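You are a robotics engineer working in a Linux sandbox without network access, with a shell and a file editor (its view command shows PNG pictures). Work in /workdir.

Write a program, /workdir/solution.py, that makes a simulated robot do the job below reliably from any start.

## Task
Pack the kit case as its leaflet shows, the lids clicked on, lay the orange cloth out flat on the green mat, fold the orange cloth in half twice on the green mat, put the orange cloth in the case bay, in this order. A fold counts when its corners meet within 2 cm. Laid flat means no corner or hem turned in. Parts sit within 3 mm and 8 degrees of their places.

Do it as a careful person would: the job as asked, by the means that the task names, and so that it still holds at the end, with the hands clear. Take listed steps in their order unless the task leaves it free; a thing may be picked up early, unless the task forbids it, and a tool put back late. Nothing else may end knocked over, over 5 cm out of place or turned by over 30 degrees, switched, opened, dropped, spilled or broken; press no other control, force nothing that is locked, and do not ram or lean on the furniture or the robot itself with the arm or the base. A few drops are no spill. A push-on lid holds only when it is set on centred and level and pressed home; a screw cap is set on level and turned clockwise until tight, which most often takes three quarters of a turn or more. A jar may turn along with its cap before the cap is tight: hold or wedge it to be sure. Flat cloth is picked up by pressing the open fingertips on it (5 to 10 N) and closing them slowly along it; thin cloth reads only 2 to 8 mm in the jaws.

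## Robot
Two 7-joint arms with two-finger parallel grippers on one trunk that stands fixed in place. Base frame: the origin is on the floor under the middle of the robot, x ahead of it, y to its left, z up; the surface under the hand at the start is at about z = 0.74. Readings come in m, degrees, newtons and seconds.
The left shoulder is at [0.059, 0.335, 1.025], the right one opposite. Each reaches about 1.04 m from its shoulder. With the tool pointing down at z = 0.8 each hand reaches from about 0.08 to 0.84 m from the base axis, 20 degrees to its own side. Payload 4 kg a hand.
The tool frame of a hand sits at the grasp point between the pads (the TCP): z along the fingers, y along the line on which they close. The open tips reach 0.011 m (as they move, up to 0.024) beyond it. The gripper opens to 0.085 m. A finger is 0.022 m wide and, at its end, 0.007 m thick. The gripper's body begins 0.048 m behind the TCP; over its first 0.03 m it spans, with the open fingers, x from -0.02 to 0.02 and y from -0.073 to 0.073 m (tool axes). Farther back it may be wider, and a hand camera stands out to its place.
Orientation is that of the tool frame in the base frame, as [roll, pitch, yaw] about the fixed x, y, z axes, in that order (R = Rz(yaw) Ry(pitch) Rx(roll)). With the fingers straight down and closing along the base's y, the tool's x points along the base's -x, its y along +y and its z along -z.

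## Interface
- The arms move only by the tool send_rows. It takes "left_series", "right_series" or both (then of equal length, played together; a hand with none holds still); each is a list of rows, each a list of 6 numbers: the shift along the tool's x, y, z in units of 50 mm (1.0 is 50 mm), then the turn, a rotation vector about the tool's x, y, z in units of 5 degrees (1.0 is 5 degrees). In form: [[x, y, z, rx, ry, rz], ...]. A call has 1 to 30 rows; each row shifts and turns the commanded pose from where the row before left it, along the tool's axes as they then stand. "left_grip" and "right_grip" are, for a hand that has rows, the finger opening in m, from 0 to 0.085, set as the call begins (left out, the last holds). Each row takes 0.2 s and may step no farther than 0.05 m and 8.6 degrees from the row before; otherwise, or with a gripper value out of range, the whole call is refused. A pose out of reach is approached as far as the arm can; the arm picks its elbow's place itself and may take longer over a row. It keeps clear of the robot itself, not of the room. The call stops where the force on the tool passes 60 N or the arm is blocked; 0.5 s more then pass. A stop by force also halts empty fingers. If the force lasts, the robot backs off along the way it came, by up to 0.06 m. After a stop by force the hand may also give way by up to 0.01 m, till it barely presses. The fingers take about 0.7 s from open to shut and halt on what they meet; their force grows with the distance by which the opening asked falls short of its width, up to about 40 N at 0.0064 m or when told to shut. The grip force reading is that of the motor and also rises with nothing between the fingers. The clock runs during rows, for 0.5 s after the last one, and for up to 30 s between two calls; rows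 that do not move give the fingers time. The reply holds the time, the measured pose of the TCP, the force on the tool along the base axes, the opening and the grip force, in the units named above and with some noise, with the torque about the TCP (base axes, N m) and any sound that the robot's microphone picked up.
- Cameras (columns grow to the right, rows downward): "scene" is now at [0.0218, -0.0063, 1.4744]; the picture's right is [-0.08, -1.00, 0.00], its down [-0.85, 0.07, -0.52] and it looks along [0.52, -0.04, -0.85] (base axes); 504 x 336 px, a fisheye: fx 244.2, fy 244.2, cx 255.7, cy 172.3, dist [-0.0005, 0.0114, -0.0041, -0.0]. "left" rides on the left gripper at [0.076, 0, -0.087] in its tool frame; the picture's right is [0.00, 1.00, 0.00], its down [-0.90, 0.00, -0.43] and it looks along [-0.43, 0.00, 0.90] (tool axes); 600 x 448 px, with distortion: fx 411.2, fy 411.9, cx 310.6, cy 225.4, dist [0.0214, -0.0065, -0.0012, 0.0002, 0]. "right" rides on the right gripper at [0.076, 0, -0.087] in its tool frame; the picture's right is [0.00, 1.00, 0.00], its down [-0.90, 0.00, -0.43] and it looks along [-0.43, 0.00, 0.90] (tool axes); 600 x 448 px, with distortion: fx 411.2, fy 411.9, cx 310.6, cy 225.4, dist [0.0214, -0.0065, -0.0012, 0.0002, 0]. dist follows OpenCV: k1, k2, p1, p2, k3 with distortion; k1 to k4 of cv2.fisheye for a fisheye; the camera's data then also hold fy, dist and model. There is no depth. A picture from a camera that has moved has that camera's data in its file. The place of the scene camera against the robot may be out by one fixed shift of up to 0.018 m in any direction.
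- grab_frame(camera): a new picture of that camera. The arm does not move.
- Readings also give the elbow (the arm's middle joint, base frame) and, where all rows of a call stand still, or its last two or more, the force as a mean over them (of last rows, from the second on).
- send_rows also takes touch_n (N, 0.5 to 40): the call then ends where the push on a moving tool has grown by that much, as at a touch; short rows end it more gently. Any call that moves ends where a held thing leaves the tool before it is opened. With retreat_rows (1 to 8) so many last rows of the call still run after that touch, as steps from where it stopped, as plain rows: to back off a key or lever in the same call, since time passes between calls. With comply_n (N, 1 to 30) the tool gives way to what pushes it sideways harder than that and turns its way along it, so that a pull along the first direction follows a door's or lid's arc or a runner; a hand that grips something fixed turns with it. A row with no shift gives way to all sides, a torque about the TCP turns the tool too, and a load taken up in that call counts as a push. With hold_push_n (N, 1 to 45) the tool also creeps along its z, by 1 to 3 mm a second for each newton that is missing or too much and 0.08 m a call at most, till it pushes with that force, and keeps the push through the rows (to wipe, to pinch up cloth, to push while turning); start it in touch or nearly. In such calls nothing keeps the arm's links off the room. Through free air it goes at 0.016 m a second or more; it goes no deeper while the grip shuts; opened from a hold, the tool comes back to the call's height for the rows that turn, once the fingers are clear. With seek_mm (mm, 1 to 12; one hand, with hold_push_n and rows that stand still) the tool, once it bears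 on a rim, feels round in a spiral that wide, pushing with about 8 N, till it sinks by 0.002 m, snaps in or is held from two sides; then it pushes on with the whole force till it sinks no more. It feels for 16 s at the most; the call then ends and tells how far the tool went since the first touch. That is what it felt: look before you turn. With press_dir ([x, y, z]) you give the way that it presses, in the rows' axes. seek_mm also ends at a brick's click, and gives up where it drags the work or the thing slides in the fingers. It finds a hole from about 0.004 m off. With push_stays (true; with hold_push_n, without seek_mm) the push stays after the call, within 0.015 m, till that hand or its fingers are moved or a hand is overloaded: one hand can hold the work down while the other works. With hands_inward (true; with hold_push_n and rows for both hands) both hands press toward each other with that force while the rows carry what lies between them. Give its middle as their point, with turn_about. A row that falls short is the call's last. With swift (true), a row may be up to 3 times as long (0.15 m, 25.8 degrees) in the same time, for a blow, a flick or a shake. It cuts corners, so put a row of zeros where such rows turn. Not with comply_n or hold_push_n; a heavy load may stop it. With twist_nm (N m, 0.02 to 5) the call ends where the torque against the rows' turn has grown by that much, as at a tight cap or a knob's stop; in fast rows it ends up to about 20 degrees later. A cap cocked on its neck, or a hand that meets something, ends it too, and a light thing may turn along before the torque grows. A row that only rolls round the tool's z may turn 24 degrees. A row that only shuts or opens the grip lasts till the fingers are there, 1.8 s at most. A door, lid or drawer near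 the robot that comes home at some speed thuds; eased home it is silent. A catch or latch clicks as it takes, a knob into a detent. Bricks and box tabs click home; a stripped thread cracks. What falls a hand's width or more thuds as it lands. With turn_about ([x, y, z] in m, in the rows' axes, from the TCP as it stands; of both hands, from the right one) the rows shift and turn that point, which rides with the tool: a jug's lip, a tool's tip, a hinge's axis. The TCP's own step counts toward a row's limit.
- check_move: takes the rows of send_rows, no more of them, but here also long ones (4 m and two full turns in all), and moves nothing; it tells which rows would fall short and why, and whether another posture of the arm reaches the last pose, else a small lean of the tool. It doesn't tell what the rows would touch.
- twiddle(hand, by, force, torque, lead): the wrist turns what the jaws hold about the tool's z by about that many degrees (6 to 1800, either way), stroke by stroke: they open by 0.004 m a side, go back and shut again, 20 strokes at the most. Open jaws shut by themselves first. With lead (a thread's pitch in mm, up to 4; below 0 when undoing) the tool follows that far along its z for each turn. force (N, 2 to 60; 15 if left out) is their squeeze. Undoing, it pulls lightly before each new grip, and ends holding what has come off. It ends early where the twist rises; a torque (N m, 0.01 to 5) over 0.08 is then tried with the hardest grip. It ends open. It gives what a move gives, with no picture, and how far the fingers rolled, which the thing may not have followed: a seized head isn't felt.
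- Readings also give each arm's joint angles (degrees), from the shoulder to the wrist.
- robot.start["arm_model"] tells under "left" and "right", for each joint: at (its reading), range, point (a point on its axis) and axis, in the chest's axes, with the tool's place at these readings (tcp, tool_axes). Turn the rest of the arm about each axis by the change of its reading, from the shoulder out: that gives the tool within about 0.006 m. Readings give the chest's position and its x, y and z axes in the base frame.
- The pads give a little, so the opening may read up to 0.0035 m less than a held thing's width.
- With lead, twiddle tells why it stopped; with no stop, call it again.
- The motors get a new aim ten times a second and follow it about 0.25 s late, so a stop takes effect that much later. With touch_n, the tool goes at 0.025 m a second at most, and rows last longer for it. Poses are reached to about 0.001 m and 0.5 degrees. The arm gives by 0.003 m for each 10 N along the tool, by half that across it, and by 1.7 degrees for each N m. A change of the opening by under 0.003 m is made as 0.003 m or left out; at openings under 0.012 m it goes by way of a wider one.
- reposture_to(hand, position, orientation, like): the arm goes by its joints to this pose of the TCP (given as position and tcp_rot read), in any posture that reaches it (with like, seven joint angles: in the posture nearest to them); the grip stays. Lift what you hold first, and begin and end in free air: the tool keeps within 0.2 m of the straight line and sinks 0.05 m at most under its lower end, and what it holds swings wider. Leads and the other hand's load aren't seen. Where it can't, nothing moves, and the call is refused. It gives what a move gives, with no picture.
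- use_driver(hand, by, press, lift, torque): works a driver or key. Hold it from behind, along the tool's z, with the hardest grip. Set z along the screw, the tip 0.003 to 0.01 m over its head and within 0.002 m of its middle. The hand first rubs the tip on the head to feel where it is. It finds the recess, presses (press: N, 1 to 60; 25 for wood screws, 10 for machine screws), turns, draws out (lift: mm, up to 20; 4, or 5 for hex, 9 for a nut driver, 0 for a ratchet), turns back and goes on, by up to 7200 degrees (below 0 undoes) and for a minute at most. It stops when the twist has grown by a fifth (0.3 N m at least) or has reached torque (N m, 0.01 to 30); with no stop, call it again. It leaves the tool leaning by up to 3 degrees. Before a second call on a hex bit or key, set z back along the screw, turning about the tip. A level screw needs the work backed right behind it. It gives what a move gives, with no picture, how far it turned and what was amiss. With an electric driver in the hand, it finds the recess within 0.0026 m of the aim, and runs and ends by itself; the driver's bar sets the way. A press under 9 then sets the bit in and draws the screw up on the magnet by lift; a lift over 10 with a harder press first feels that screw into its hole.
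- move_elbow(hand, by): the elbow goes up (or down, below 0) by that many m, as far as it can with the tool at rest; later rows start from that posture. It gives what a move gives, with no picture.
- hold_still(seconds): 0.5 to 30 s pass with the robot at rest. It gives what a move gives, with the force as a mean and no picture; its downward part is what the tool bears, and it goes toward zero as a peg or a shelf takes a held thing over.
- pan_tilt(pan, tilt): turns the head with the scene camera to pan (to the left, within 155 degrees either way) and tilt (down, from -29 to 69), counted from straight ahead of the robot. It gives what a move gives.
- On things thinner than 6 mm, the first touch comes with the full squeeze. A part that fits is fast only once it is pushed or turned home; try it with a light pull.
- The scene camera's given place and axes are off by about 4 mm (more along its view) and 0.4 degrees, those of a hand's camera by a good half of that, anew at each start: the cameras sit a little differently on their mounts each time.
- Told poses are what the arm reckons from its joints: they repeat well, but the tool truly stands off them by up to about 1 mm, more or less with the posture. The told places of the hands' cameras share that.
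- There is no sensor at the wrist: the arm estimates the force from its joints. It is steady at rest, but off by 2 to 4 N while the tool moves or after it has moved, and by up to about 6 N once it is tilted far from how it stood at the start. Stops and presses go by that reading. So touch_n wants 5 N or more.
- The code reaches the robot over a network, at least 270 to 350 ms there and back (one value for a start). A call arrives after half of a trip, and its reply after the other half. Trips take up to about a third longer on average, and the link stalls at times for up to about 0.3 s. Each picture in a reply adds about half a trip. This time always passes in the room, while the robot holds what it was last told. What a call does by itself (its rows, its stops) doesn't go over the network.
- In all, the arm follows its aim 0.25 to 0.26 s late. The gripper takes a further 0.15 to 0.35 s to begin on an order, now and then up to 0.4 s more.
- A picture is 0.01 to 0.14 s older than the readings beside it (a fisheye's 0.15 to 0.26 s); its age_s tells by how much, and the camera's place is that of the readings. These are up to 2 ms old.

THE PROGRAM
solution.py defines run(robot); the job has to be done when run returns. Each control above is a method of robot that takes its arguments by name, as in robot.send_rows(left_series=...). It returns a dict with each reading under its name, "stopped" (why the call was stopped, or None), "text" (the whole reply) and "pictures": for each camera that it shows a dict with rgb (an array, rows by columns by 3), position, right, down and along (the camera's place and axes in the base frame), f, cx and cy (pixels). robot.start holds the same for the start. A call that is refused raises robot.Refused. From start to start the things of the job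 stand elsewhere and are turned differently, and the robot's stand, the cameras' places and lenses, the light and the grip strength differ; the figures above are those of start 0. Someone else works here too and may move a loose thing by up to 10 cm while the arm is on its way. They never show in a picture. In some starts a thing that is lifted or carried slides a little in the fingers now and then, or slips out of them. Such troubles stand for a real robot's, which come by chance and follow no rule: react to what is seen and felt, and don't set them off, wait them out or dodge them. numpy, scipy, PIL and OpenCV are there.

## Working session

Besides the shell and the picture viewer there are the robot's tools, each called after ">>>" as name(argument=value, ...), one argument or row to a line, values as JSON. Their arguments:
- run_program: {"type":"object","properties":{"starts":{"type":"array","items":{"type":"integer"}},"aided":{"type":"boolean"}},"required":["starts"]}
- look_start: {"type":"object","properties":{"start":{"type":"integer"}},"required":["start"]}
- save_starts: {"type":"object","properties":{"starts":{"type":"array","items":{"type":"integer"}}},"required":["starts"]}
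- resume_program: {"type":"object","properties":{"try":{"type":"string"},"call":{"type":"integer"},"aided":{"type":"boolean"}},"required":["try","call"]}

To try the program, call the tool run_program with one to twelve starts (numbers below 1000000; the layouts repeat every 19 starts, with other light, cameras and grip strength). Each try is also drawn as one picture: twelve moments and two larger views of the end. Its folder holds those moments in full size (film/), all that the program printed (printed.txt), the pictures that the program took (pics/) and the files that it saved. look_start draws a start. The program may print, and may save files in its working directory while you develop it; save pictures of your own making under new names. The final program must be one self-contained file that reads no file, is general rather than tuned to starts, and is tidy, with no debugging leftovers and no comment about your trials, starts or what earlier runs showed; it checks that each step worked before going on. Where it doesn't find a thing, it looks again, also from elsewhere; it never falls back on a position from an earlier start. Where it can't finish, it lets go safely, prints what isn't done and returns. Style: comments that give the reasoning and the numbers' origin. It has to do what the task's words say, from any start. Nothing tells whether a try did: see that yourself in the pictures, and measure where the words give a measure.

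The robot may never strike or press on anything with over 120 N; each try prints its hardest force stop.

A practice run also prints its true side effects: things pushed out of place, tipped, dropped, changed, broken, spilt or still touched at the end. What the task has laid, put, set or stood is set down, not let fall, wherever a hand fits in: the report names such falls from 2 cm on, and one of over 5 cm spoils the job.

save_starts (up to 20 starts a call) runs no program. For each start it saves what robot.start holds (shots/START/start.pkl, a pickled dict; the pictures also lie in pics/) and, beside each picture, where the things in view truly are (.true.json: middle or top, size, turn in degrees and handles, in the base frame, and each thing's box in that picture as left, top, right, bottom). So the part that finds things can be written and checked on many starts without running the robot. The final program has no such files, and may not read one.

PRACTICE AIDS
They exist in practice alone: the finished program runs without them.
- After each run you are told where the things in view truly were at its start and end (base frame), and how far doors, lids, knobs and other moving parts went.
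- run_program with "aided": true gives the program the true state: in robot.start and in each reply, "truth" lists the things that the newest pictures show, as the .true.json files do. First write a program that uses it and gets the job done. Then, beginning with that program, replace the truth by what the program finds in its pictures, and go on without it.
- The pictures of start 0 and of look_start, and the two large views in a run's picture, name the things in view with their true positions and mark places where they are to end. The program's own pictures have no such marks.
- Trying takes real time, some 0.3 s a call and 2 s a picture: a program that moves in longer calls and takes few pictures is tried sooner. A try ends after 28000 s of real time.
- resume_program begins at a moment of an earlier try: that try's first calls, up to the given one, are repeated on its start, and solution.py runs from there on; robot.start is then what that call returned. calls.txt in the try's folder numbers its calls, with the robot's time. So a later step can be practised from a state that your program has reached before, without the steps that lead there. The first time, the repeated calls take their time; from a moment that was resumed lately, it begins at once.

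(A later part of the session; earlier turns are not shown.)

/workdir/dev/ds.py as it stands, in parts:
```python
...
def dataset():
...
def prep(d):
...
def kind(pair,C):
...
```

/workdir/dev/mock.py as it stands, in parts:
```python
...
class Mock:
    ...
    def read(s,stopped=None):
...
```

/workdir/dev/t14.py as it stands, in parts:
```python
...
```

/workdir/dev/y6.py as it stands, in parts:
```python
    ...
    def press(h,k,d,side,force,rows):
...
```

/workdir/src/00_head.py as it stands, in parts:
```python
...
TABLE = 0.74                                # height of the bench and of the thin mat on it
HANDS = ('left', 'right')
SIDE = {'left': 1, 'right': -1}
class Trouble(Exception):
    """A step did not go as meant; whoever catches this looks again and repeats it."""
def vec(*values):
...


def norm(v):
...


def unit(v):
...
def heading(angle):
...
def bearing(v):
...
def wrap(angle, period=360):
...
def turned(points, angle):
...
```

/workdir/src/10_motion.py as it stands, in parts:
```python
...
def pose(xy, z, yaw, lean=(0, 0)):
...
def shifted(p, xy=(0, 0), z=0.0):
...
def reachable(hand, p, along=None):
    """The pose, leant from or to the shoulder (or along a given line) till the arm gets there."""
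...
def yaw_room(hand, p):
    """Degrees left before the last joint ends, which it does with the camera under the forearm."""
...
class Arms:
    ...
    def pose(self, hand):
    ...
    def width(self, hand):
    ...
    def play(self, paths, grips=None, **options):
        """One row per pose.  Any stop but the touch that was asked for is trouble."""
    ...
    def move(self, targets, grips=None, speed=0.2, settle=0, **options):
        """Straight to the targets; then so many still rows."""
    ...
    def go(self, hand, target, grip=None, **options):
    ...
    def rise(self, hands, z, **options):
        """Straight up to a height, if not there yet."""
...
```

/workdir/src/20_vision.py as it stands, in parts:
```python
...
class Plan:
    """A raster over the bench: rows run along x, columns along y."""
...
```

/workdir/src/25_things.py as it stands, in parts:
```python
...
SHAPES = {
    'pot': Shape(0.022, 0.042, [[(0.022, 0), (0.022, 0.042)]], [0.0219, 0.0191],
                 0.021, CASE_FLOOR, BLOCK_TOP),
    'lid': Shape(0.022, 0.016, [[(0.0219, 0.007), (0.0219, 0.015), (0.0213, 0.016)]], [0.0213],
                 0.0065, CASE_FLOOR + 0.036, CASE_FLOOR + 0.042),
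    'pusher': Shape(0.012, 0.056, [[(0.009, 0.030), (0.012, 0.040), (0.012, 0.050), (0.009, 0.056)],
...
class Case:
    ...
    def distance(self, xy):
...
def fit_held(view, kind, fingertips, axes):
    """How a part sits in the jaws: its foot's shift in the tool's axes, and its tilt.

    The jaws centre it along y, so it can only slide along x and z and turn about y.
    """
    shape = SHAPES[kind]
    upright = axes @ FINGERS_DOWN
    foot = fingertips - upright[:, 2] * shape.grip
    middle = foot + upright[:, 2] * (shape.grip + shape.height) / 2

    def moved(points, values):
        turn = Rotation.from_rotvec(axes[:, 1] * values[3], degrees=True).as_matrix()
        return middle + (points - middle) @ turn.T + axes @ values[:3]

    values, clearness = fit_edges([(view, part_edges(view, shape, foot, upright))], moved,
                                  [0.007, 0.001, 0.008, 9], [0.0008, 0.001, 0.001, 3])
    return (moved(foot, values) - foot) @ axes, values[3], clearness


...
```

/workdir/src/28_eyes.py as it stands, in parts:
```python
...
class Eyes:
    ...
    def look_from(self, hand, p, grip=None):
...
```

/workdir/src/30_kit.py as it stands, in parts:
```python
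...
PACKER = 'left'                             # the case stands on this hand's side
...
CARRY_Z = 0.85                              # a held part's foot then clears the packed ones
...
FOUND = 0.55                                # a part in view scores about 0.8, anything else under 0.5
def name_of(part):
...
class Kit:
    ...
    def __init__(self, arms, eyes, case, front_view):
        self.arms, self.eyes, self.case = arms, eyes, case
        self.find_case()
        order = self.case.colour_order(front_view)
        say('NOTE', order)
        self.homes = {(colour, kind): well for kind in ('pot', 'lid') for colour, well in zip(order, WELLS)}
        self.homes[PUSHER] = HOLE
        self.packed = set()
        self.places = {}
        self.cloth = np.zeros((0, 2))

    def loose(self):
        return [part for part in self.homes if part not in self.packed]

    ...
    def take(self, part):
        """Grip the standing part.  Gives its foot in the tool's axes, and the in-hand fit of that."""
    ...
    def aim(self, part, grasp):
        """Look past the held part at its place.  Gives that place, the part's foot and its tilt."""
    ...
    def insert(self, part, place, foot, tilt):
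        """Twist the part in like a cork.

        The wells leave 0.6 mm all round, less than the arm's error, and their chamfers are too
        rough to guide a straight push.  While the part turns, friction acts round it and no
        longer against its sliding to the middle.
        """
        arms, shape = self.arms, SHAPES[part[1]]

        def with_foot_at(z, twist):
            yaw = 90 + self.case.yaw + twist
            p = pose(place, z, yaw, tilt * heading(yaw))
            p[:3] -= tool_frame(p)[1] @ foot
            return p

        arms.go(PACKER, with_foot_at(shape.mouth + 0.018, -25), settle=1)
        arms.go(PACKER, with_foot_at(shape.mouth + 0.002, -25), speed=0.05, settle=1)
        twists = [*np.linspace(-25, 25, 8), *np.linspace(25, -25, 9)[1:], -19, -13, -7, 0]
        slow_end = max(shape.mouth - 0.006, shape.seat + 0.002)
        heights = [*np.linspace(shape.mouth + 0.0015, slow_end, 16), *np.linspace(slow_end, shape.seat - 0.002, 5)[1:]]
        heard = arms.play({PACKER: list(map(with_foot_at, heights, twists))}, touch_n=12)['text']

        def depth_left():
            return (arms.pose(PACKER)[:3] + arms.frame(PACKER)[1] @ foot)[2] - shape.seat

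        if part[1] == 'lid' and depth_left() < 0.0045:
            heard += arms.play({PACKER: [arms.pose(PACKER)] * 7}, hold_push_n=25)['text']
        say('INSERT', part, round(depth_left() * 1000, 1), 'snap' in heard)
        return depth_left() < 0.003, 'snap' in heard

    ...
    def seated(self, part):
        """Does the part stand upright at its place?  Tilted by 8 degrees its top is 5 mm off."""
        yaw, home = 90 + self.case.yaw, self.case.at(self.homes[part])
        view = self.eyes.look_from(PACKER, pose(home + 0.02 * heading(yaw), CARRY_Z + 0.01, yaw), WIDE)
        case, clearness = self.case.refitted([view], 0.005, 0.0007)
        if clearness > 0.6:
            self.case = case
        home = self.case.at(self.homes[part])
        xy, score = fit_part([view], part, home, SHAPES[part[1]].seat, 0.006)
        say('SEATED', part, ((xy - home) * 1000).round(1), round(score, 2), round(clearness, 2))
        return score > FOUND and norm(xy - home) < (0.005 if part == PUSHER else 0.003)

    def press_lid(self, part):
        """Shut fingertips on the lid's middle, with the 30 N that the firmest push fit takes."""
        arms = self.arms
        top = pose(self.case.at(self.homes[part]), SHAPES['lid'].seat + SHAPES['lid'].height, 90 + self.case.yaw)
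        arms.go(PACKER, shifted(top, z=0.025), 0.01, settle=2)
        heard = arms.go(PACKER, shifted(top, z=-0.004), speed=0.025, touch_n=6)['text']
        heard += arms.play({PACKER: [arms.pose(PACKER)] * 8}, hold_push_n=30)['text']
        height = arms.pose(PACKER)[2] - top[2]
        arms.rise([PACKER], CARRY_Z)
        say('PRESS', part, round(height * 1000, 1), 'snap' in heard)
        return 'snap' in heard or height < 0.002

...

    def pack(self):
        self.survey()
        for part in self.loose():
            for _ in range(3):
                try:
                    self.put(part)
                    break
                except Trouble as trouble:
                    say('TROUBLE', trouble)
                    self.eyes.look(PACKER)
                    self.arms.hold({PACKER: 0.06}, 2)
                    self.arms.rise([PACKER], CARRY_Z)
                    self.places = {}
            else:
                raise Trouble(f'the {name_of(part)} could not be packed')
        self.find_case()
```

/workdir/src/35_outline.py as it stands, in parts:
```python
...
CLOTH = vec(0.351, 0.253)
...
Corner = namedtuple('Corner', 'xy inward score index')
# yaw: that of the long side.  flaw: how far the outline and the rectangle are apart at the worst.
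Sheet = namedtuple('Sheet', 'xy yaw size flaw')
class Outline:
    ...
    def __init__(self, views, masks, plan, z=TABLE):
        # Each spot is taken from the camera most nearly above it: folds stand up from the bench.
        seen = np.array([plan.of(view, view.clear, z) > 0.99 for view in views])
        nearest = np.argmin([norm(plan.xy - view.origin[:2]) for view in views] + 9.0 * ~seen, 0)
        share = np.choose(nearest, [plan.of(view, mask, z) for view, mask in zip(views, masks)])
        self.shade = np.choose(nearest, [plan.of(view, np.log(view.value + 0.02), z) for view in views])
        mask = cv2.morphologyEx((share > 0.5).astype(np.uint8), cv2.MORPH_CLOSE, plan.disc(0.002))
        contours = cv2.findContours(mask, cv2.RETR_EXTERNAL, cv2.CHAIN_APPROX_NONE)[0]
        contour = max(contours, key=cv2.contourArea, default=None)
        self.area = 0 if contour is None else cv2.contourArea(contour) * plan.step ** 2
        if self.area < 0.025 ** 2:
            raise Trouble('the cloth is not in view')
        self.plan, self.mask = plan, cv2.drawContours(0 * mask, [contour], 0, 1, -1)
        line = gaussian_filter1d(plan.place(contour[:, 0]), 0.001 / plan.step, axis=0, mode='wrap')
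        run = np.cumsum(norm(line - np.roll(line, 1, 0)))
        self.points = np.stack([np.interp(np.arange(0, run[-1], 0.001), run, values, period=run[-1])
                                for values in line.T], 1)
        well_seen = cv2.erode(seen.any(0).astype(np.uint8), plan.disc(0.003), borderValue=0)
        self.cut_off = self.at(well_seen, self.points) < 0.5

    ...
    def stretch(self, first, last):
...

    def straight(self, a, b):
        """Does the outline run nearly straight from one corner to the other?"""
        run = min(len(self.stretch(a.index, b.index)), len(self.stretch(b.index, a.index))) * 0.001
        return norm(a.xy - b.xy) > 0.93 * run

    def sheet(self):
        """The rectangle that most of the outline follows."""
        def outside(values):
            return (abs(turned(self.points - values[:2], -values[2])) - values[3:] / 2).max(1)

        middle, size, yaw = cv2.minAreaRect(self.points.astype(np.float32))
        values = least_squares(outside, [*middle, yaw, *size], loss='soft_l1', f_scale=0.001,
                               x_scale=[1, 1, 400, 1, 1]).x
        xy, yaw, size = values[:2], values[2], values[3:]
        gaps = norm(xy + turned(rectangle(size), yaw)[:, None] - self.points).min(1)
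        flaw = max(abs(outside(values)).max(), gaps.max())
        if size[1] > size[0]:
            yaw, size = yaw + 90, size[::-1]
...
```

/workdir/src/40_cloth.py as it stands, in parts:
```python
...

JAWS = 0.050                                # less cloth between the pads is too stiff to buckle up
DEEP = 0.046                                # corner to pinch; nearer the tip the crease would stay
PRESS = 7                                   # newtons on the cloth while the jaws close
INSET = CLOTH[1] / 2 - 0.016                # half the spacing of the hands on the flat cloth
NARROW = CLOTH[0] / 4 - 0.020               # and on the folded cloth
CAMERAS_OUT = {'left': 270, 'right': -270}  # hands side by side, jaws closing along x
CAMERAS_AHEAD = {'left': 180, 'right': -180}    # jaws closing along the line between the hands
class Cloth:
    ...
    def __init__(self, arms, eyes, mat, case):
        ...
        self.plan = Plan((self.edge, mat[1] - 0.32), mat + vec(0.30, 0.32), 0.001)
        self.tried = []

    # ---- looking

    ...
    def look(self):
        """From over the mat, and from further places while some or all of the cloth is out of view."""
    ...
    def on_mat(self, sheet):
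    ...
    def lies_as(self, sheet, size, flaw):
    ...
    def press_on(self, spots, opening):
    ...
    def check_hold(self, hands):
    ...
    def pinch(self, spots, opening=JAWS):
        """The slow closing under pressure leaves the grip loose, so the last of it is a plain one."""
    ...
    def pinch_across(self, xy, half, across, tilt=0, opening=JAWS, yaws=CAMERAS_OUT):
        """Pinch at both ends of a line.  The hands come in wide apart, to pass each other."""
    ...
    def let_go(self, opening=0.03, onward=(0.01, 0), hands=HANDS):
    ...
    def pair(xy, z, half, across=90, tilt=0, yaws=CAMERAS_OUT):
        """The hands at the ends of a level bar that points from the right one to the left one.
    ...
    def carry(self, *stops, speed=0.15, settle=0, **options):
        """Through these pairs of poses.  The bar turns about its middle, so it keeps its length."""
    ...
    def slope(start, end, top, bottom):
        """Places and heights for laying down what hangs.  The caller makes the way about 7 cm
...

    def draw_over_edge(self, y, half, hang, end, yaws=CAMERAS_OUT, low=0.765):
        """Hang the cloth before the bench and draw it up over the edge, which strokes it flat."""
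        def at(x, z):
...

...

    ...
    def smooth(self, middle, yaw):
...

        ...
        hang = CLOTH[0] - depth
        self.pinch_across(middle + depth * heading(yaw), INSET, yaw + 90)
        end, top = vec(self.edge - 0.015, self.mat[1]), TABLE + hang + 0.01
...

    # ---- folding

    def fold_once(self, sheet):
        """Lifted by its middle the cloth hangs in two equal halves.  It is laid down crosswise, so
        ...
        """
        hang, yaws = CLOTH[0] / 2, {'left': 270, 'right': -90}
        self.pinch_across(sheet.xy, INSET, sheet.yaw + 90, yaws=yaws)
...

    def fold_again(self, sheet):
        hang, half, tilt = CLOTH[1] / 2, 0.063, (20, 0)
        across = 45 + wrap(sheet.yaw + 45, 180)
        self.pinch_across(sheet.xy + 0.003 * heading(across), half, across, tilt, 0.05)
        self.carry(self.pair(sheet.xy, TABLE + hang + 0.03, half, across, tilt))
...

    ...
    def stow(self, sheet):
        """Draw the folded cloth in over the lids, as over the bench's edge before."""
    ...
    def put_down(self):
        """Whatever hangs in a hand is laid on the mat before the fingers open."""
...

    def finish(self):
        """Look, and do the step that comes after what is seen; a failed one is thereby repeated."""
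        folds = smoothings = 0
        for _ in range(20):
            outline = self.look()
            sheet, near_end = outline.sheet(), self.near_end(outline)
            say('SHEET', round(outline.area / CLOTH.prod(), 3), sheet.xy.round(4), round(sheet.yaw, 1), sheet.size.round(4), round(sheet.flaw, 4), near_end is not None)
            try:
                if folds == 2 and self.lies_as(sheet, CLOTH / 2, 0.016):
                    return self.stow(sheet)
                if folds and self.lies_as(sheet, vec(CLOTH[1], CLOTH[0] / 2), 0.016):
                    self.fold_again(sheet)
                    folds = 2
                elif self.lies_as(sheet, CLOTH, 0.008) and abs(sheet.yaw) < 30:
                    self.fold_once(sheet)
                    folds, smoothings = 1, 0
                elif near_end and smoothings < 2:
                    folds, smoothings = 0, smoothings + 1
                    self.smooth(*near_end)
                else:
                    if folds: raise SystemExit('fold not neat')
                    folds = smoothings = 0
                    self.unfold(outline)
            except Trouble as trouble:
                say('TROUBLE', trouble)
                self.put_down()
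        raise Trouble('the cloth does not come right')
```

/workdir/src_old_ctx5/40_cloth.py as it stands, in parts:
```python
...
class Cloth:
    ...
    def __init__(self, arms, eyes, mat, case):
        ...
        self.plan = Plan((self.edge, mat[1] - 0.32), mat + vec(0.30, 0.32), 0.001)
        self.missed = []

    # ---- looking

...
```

View /workdir/v/a.png

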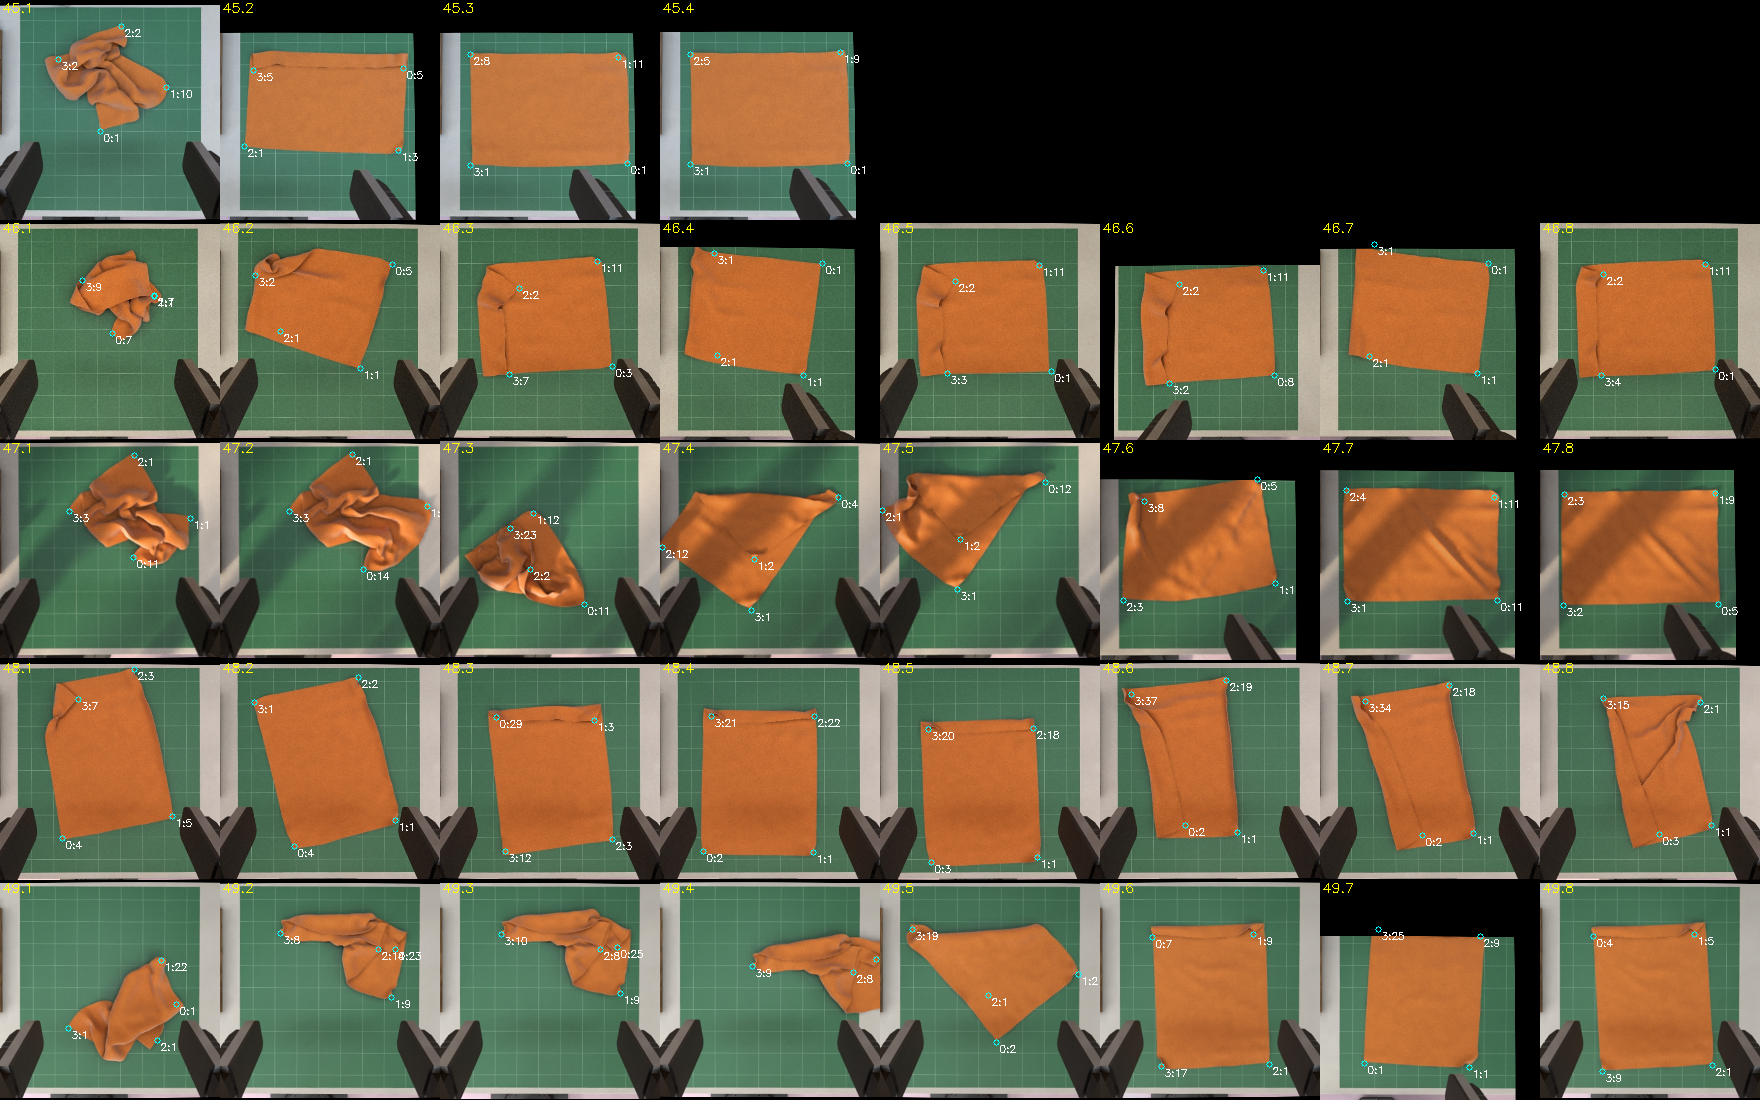

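```bash
cd /workdir
python - <<'EOF'
s=open('src/35_outline.py').read()
s=s.replace('''# yaw: that of the long side.''','''# inward: the bearing from the hem's middle into the cloth.  size: the cloth that way, and across.
Hem = namedtuple('Hem', 'xy inward size score')
# yaw: that of the long side.''')
a=s.index('    def straight(self, a, b):'); b=s.index('    def sheet(self):')
s=s[:a]+'''    def between(self, a, b):
        """The shorter way along the outline between two corners: x along its chord, y inward."""
        line = min(self.stretch(a.index, b.index), self.stretch(b.index, a.index), key=len)
        return turned(line - line[0], -bearing(line[-1] - line[0]))

    def hems(self):
        """The sides that lie whole: straight, with the two next to them the right way apart."""
        for a, b in itertools.permutations(self.corners(), 2):
            line = self.stretch(a.index, b.index)
            if not 0.2 < len(line) * 0.001 < norm(a.xy - b.xy) / 0.93:
                continue
            line = line[30:-30]                 # the corners themselves may be curled
            inward = wrap(bearing(line[-1] - line[0]) + 90)
            depth, along = turned(self.points - line.mean(0), -inward).T
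            sides = along[(depth > 0.025) & (depth < 0.08)]
            middle = (sides.min() + sides.max()) / 2 if len(sides) else 0
            for size in (CLOTH, CLOTH[::-1]):
                if depth.max() > 0.7 * size[0] and abs(abs(sides - middle) - size[1] / 2).max() < 0.009:
                    yield Hem(line.mean(0) + middle * heading(inward + 90), inward, size, a.score * b.score)

'''+s[b:]
open('src/35_outline.py','w').write(s)

s=open('src/40_cloth.py').read()
a=s.index('JAWS = 0.050'); b=s.index('PRESS = 7')
s=s[:a]+'''JAWS = 0.046                                # less cloth between the pads may be too stiff to buckle up
TIP_JAWS = 0.036                            # at a corner the outer finger ploughs the tip up
BITE = 0.029                                # corner to inner pad; under 26 mm the tip only slides
'''+s[b:]
s=s.replace('''INSET = CLOTH[1] / 2 - 0.016                # half the spacing of the hands on the flat cloth
NARROW = CLOTH[0] / 4 - 0.020               # and on the folded cloth
''','''INSET = 0.016                               # hem to the middle of a finger, which is 22 mm wide
NARROW = CLOTH[0] / 4 - 0.020               # half the spacing of the hands on the folded cloth
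''')
s=s.replace("self.tried = []\n\n    # ---- looking","self.missed = []\n\n    # ---- looking")
a=s.index('    def draw_over_edge('); b=s.index('    # ---- folding')
s=s[:a]+'''    def draw_over_edge(self, y, half, hang, end, tilt=10, yaws=CAMERAS_OUT, low=0.765):
        """Hang the cloth before the bench and draw it up over the edge, which strokes it flat."""
        def at(x, z):
            return self.pair(vec(self.edge + x, y), z, half, 90, tilt, yaws)

        self.check_hold(HANDS)
        self.carry(at(-0.04, TABLE + hang + 0.015))
        self.carry(at(-0.04, min(TABLE + hang / 3, 0.85)), at(0.035, low + 0.013), speed=0.14)
        self.carry(at(end - 0.015, low), speed=0.12)

    def slide(self, first, last):
        """Shut fingertips grip the cloth better than the mat does, so it goes along with them."""
        spots = {hand: reachable(hand, p) for hand, p in first.items()}
        self.arms.move({hand: reachable(hand, shifted(p, z=0.07)) for hand, p in first.items()},
                       dict.fromkeys(HANDS, 0.0))
        self.press_on(spots, 0.0)
        self.arms.play({hand: [self.arms.pose(hand)] * 2 for hand in HANDS}, hold_push_n=PRESS + 1)
        self.carry(last, speed=0.05, hold_push_n=PRESS + 1)
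        self.arms.rise(HANDS, 0.80, speed=0.1)

    # ---- spreading

    @staticmethod
    def grip_on(hand, corner, whole):
        """Where to pinch a corner, and with what opening.

        Best is its very tip, closing along the bisector with the outer finger on the mat; further
        in there may be more layers.  Both fingers have to touch, so the hand can lean only about
        the line on which they close.  Where that does not reach, or the tip was missed, both
        fingers go on the cloth.
        """
        def upright(depth, turn):
            yaw = 180 * SIDE[hand] + wrap(CAMERAS_OUT[hand] + corner.inward + turn - 180)
            p = pose(corner.xy + depth * heading(corner.inward), TABLE, yaw)
            if yaw_room(hand, p) < 20:
                p[3] -= 180 * np.sign(p[3] - 180 * SIDE[hand])
            return reachable(hand, p, along=heading(p[3]))

        choices = [] if whole else [(upright(BITE - TIP_JAWS / 2, 0), TIP_JAWS)]
        choices += [(upright(0.034, turn), JAWS) for turn in (0, 30, -30, 60, -60, 90)]
        return min(choices, key=lambda choice: max(norm(choice[0][4:]), 12))

    def choose_corners(self, outline, laid):
        """The two points most likely to be the ends of one side, one for each hand."""
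        corners = [corner for corner in outline.corners() if self.case.distance(corner.xy) > 0.03]
        if len(corners) < 2:
            raise Trouble('the cloth shows no two corners')
        if laid:
            # What hung lowest came over the edge last, and the lowest point is always a corner.
            corners.sort(key=lambda corner: corner.xy[0])
            corners[0] = corners[0]._replace(score=0.5 + corners[0].score / 2)

        @functools.cache
        def promise(hand, index):
            corner = corners[index]
            misses = sum(norm(corner.xy - place) < 0.025 for place in self.missed)
            lean = norm(reachable(hand, pose(corner.xy, TABLE, 0))[4:])
            return corner.score * 0.4 ** misses / (1 + (lean / 22) ** 4)

        def worth(indices):
            left, right = (corners[index] for index in indices)
            line = outline.between(left, right)
            length, run, notch = line[-1, 0], len(line) * 0.001, line[:, 1].max()
            across = wrap(bearing(left.xy - right.xy) - 75)
            # The hands need room, and neither arm can reach over the other.
            value = promise('left', indices[0]) * promise('right', indices[1])
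            value /= (1 + (across / 80) ** 8) * (1 + (0.105 / length) ** 12)
            if length > 0.93 * run and any(-0.04 < length - side < 0.01 for side in CLOTH):
                return 2 * value
            # A long way round passes another corner, and at a notch two different hems cross.
            return value / (1 + (run / 0.28) ** 4) / (1 + (notch / 0.05) ** 2)

        best = max(itertools.permutations(range(len(corners)), 2), key=worth)
        say('PAIR', [(corners[i].xy.round(3), round(corners[i].inward), round(corners[i].score, 2)) for i in best], round(worth(best), 2))
        return {hand: corners[index] for hand, index in zip(HANDS, best)}

    def take_corner(self, hand, corner):
        """Look at the corner from close by, since each pinch draws the cloth along.  Gives it as seen."""
        for whole in (False, True):
            grip, opening = self.grip_on(hand, corner, whole)
            self.arms.rise([hand], TABLE + 0.06)
            view = self.eyes.look_from(hand, shifted(grip, z=0.07), opening)
            near = self.outline([view], Plan(corner.xy - 0.09, corner.xy + 0.09, 0.0005)).corners()
            near = [(found.score / (1 + (norm(found.xy - corner.xy) / 0.025) ** 2), found) for found in near]
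            likeness, found = max(near, key=lambda entry: entry[0], default=(0, None))
            if likeness < 0.08:
                break
            corner = found
            say('CORNER', hand, corner.xy.round(4), round(corner.inward), round(corner.score, 2))
            grip, opening = self.grip_on(hand, corner, whole)
            with contextlib.suppress(Trouble):
                self.pinch({hand: grip}, opening)
                return corner
            self.let_go(hands=[hand])
        self.missed.append(corner.xy)
        raise Trouble(f'the {hand} hand did not get its corner')

    def spread(self, corners):
        """Take two corners, pull the hem between them taut and lay the cloth from the edge on."""
        arms = self.arms

        def span():
            return arms.pose('left')[:2] - arms.pose('right')[:2]

        corners['right'] = self.take_corner('right', corners['right'])
        here = arms.pose('right')
        toward = corners['left'].xy - here[:2]
        # To make room the hand leans away; a step aside would drag the other corner along.
        lean = np.interp(norm(toward), [0.13, 0.28], [38, 0]) * unit(unit(toward) + vec(0, 0.5))
        arms.go('right', reachable('right', pose(here[:2], here[2], here[3], lean)))
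        corners['left'] = self.take_corner('left', corners['left'])
        self.missed = []
        # The outer fingers should face the robot, so that the tips land on top of the cloth and
        # not under it; but a twist of over 60 degrees would fold the side hems in.
        turn = wrap(90 - bearing(span()))
        yaws = {hand: arms.pose(hand)[3] + turn - np.clip(wrap(corners[hand].inward + turn), -60, 60)
                for hand in HANDS}
        yaws = {hand: SIDE[hand] * np.clip(SIDE[hand] * yaws[hand], 60, 275) for hand in HANDS}
        middle, half = vec(self.edge + 0.12, self.mat[1]), norm(span()) / 2

        def aloft(half):
            return self.pair(middle, TABLE + CLOTH[0] + 0.015, half, 90, 14, yaws)

        self.carry({hand: shifted(arms.pose(hand), z=0.07) for hand in HANDS},
                   aloft(max(half - 0.003, 0.075)), settle=1)
        self.check_hold(HANDS)
        self.carry(aloft(norm(CLOTH) / 2 - 0.012), speed=0.015, touch_n=5)
        half = norm(span()) / 2 - 0.001
        say('SPAN', round(2 * half, 3), [arms.width(hand) for hand in HANDS], [round(y) for y in yaws.values()])
        # The wider it is held, the less of it hangs: the long side, down to 21 cm from a diagonal.
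        end = 0.03 + np.interp(2 * half, [CLOTH[1] + 0.02, norm(CLOTH)], [CLOTH[0], 0.23])
        self.draw_over_edge(middle[1], half, CLOTH[0], end, 10, yaws)
        # Let go under tension, it would jump.
        self.carry(self.pair(vec(self.edge + end, middle[1]), TABLE + 0.008, 0.98 * half, 90, 10, yaws),
                   speed=0.1, settle=1)
        self.let_go()

    def turn(self, xy, angle):
        """Turn the cloth about its middle and bring that to the mat's, by 100 degrees at the most."""
        angle = np.clip(angle, -100, 100)
        self.slide(*(self.pair(middle, TABLE + 0.001, 0.105, 90 + share * angle, 0, CAMERAS_AHEAD)
                     for middle, share in ((xy, -0.5), (self.mat - vec(0.02, 0), 0.5))))

    def smooth(self, hem):
        """Lay the cloth once more, held by a side that lies whole and faces the robot.

        The bench's edge scrapes open whatever was turned in at the other end.  What stands beyond
        the pinches would now stay turned in.  So the cloth is lifted again and laid toward the
        robot, and the hands open past the edge, where that flap drops; then they slide it back.
        """
        depth, back = 0.045, 0.12
        hang, half = hem.size[0] - depth, hem.size[1] / 2 - INSET
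        end, top = vec(self.edge - 0.015, self.mat[1]), TABLE + hang + 0.01
        start = end + vec(hang + 0.07, 0)
        self.pinch_across(hem.xy + depth * heading(hem.inward), half, hem.inward + 90)
        self.carry(self.pair(end + vec(0.12, 0), top - 0.05, half))
        self.draw_over_edge(end[1], half, hang, hang + 0.06, 0, low=0.78)
        self.carry(self.pair(start, top + 0.02, half), settle=5)
        self.check_hold(HANDS)
        self.carry(*(self.pair(xy, z, half) for xy, z in self.slope(start, end, top, 0.755)), speed=0.1)
        self.let_go(onward=(0, 0))
        self.slide(*(self.pair(end + vec(hang - depth + x, 0), TABLE + 0.001, half - 0.01) for x in (0, back)))

'''+s[b:]
s=s.replace('''        hang, yaws = CLOTH[0] / 2, {'left': 270, 'right': -90}''','''        hang, half, yaws = CLOTH[0] / 2, CLOTH[1] / 2 - INSET, {'left': 270, 'right': -90}''')
a=s.index('    def fold_once'); b=s.index('    def fold_again')
s=s[:a]+s[a:b].replace(', INSET,',', half,')+s[b:]
s=s.replace("self.pinch_across(sheet.xy + 0.003 * heading(across), half, across, tilt, 0.05)","self.pinch_across(sheet.xy + 0.003 * heading(across), half, across, tilt, 0.05)")
a=s.index('    def finish(self):')
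s=s[:a]+'''    def finish(self):
        """Look, and do the step that comes after what is seen; a failed one is thereby repeated."""
        folds = smoothings = lays = 0
        for _ in range(20):
            outline = self.look()
            sheet = outline.sheet()
            # After a laying the near side is the one that the edge has stroked.
            hem = max(outline.hems(), key=lambda hem: hem.score + (abs(hem.inward) < 40), default=None)
            say('SHEET', round(outline.area / CLOTH.prod(), 3), sheet.xy.round(4), round(sheet.yaw, 1), sheet.size.round(4), round(sheet.flaw, 4), hem and (round(hem.inward), hem.size[1], round(hem.score, 2)))
            try:
                if folds == 2 and self.lies_as(sheet, CLOTH / 2, 0.016):
                    return self.stow(sheet)
                if folds and self.lies_as(sheet, vec(CLOTH[1], CLOTH[0] / 2), 0.016):
                    self.fold_again(sheet)
                    folds = 2
                    continue
                if folds or smoothings == 2 and sheet.flaw > .009 or lays == 5: raise SystemExit('dev stop')
                folds = 0
                if abs(sheet.size - CLOTH).max() < 0.008 and sheet.flaw < 0.009:
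                    if abs(sheet.yaw) < 20 and self.on_mat(sheet):
                        self.fold_once(sheet)
                        folds, smoothings = 1, 0
                    else:
                        self.turn(sheet.xy, -sheet.yaw)
                elif hem and smoothings < 2:
                    if abs(hem.inward) < 25:
                        smoothings += 1
                        self.smooth(hem)
                    else:
                        self.turn(outline.middle, -hem.inward)
                else:
                    smoothings = 0
                    self.spread(self.choose_corners(outline, lays > 0))
                    lays += 1
            except Trouble as trouble:
                say('TROUBLE', trouble)
                self.put_down()
        raise Trouble('the cloth does not come right')


'''
open('src/40_cloth.py','w').write(s)
s=open('src/35_outline.py').read()
s=s.replace('''        line = gaussian_filter1d(''','''        self.middle = plan.xy[self.mask > 0].mean(0)
        line = gaussian_filter1d(''')
open('src/35_outline.py','w').write(s)

s=open('src/30_kit.py').read()
s=s.replace("return depth_left() < 0.003, 'snap' in heard","return depth_left() < shape.mouth - shape.seat - 0.003, 'snap' in heard")
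s=s.replace("return score > FOUND and norm(xy - home)","return score > 0.4 and norm(xy - home)")
a=s.index('    def press_lid'); b=s.index('    def pack(')
s=s[:a]+'''    def press(self, part):
        """Fingertips on the part's top or rim, with the 30 N that the firmest push fit takes."""
        arms, shape = self.arms, SHAPES[part[1]]
        top = pose(self.case.at(self.homes[part]), shape.seat + shape.height, 90 + self.case.yaw)
        arms.go(PACKER, shifted(top, z=0.025), 0.034 if part[1] == 'pot' else 0.006, settle=2)
        heard = arms.go(PACKER, shifted(top, z=-0.005), speed=0.025, touch_n=6)['text']
        heard += arms.play({PACKER: [arms.pose(PACKER)] * 8}, hold_push_n=30)['text']
        height = arms.pose(PACKER)[2] - top[2]
        arms.rise([PACKER], CARRY_Z)
        say('PRESS', part, round(height * 1000, 1), 'snap' in heard)
        return 'snap' in heard or height < 0.002

    def put(self, part):
        grasp = self.take(part)
        for _ in range(3):
            entered, clicked = self.insert(part, *self.aim(part, grasp))
            if entered or clicked:
                break
        else:
            raise Trouble(f'the {name_of(part)} does not go in')
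        self.let_go(part)
        # The depth is only reckoned from the hand, in which the part may have slid; so look.
        if not ((clicked or part[1] != 'lid') and self.seated(part) or self.press(part) and self.seated(part)):
            raise Trouble(f'the {name_of(part)} does not sit right')
        self.packed.add(part)

'''+s[b:]
s=s.replace('''                    self.places = {}
            else:''','''                    self.places = {}
                    if self.seated(part) and self.press(part):
                        self.packed.add(part)
                        break
            else:''')
open('src/30_kit.py','w').write(s)
s=open('src/25_things.py').read()
s=s.replace("[0.007, 0.001, 0.008, 9], [0.0008, 0.001, 0.001, 3])","[0.009, 0.001, 0.013, 12], [0.0008, 0.001, 0.001, 3])")
open('src/25_things.py','w').write(s)

s=open('dev/mock.py').read()
a=s.index('    seq=[['); 
s=s[:a]+'''    cs={'left':Corner(mat+(.03,.06),-60,.9,0),'right':Corner(mat+(.1,-.06),110,.9,0)}
    class O:
        def corners(s): return list(cs.values())
    c.outline=lambda *a:O(); m.span=.23
    c.spread(dict(cs)); print('smooth'); c.smooth(Hem(vec(e+.04,mat[1]),2.,CLOTH,1)); print('turn'); c.turn(vec(e+.18,mat[1]),88)
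    if len(sys.argv)>2:
        c.smooth(Hem(vec(e+.04,mat[1]),2.,CLOTH[::-1],1))
        S=Sheet(vec(c.edge+.215,mat[1]+.01),1.,CLOTH,0); print('f1'); c.fold_once(S)
        print('f2'); c.fold_again(Sheet(vec(c.edge+.18,mat[1]+.05),bearing(mat)+25,vec(.253,.1755),0)); print('stow'); c.stow(Sheet(vec(c.edge+.15,mat[1]+.06),-89,CLOTH/2,0)); c.put_down()
'''
open('dev/mock.py','w').write(s)
EOF
python dev/mock.py .685,-.115 | cut -c1-110 | grep -v "touch_n\|GRIP"; python dev/mock.py .535,-.265 all | tail -1
cat > dev/t13.py <<'EOF'
exec(open('/workdir/dev/ds.py').read())
say=lambda *a:None
out={}
for d in dataset():
    try: c,v,o=prep(d)
    except Trouble: continue
    if o.cut_off.mean()>.05: continue
    hem=max(o.hems(), key=lambda hem: hem.score + (abs(hem.inward) < 40), default=None)
    if hem:
        ends=[Corner(hem.xy+k*hem.size[1]/2*heading(hem.inward+90),0,0,0) for k in(1,-1)]; r='H%d%s'%(hem.inward,kind(ends,d['C'])[:2])
    else:
        try: r=kind(list(c.choose_corners(o,d['laid']).values()),d['C'])[:2]
        except Trouble: r='-'
    out.setdefault(d['run'],[]).append(f"{d['k']}:{r}")
for k,v in out.items(): print(k,*v)
EOF
python dev/t13.py
```

```text
1 4 14 r 0.781 -0.165 0.810 -160 6 2 r163 
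CORNER right [ 0.785 -0.175] 110 0.9
2 5 3 r 0.781 -0.165 0.758 -160 5 2 r163 
7 12 5 r 0.781 -0.165 0.754 -160 2 39 r163 
8 17 17 l 0.732 -0.084 0.810 150 13 -8 r168 
CORNER left [ 0.715 -0.055] -60 0.9
9 18 3 l 0.732 -0.084 0.758 150 12 -7 r168 
14 28 19 l 0.560 -0.040 1.106 178 -0 -14 r135 r 0.560 -0.190 1.106 -252 0 14 r82 
SPAN 0.219 [0.0019, 0.0019] [178, -252]
16 33 6 l 0.400 -0.006 1.106 178 -0 -10 r127 r 0.400 -0.224 1.106 -252 -0 10 r80 
17 37 14 l 0.475 -0.006 0.778 178 -0 -10 r132 r 0.475 -0.224 0.778 -252 -0 10 r84 
18 41 15 l 0.806 -0.006 0.765 178 14 -16 r147 r 0.806 -0.224 0.765 -252 6 11 r90 
19 42 3 l 0.821 -0.008 0.748 178 16 -17 r147 r 0.821 -0.222 0.748 -252 9 11 r90 
21 45 4 l 0.831 -0.008 0.823 178 19 -19 r148 r 0.831 -0.222 0.823 -252 12 12 r90 
smooth
22 49 16 l 0.520 0.032 0.900 272 -0 -0 r45 r 0.530 -0.259 0.900 -268 0 0 r73 
23 51 3 l 0.521 -0.003 0.800 272 -0 -0 r42 r 0.529 -0.224 0.800 -268 -0 0 r69 
30 62 9 l 0.545 -0.005 1.006 270 0 -0 r45 r 0.545 -0.225 1.006 -270 -0 -0 r67 
31 64 6 l 0.400 -0.005 1.061 270 0 -0 r35 r 0.400 -0.225 1.061 -270 -0 -0 r62 
32 67 12 l 0.475 -0.005 0.793 270 0 -0 r41 r 0.475 -0.225 0.793 -270 -0 -0 r65 
33 71 14 l 0.791 -0.004 0.780 270 15 -7 r55 r 0.791 -0.225 0.780 -270 5 1 r71 
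34 75 16 l 0.801 -0.004 1.076 270 30 -14 r55 r 0.801 -0.225 1.076 -270 23 3 r72 
36 83 31 l 0.425 -0.004 0.755 270 0 0 r37 r 0.425 -0.226 0.755 -270 0 -0 r63 
38 86 4 l 0.425 -0.004 0.830 270 0 0 r37 r 0.425 -0.226 0.830 -270 0 -0 r63 
39 88 7 l 0.686 -0.014 0.811 270 2 -1 r51 r 0.686 -0.215 0.811 -270 0 -0 r69 
40 89 3 l 0.686 -0.014 0.759 270 1 -0 r51 r 0.686 -0.216 0.759 -270 0 -0 r69 
44 97 13 l 0.806 -0.014 0.741 270 18 -8 r55 r 0.806 -0.216 0.741 -270 7 1 r71 {'hold_push_n': 8}
45 99 3 l 0.806 -0.014 0.800 270 19 -9 r55 r 0.806 -0.215 0.800 -270 8 1 r71 
turn
46 103 19 l 0.693 -0.039 0.811 136 5 -3 r157 r 0.547 -0.191 0.811 -224 -0 0 r110 
47 105 3 l 0.693 -0.039 0.759 136 3 -2 r157 r 0.547 -0.191 0.759 -224 -0 0 r110 
52 115 21 l 0.592 -0.039 0.741 224 -0 -0 r91 r 0.738 -0.191 0.741 -136 -0 0 r138 {'hold_push_n': 8}
53 117 3 l 0.592 -0.039 0.800 224 -0 -0 r91 r 0.738 -0.191 0.800 -136 -0 0 r138 
130 265 4 l 0.583 0.100 1.135 180 25 -0 r146 r 0.410 -0.400 1.075 -180 0 -0 r160 
031_start20 0:sh 1:H81sh 2:no 4:H0sh 5:H0sh 6:no 7:no
033_start39 0:sh 1:di 2:sh 3:H89lo 4:no 5:H-22sh 6:sh 7:H1lo 8:H0lo
033_start40 0:sh 1:sh 3:on 4:on 5:on 6:on 7:on 9:on 10:H-3lo
033_start42 0:on 1:on 2:on
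033_start44 0:sh 1:on 2:sh 3:H-2sh 4:H-2sh 6:H0sh 8:on 9:no
033_start45 0:sh 1:sh 2:H-2lo 3:H0lo 4:H0lo
033_start46 0:on 1:no 2:H73sh 3:H95sh 4:H81sh 5:H93sh 6:H-90no 7:H83sh 8:H93sh 9:H91sh 10:H90sh 11:H93sh
033_start47 0:sh 1:sh 2:sh 3:on 4:H-35sh 5:lo 7:H0lo 8:H1lo 9:no 10:no
033_start48 0:on 1:H10sh 2:H14sh 3:H7sh 4:H-1sh 5:H1sh 6:H95lo 7:H-73no 8:on 11:H5lo
033_start49 0:on 1:on 2:on 3:on 4:on 5:H39sh 6:H3sh 8:H3sh 9:H0sh 10:H2sh 11:H5sh
```

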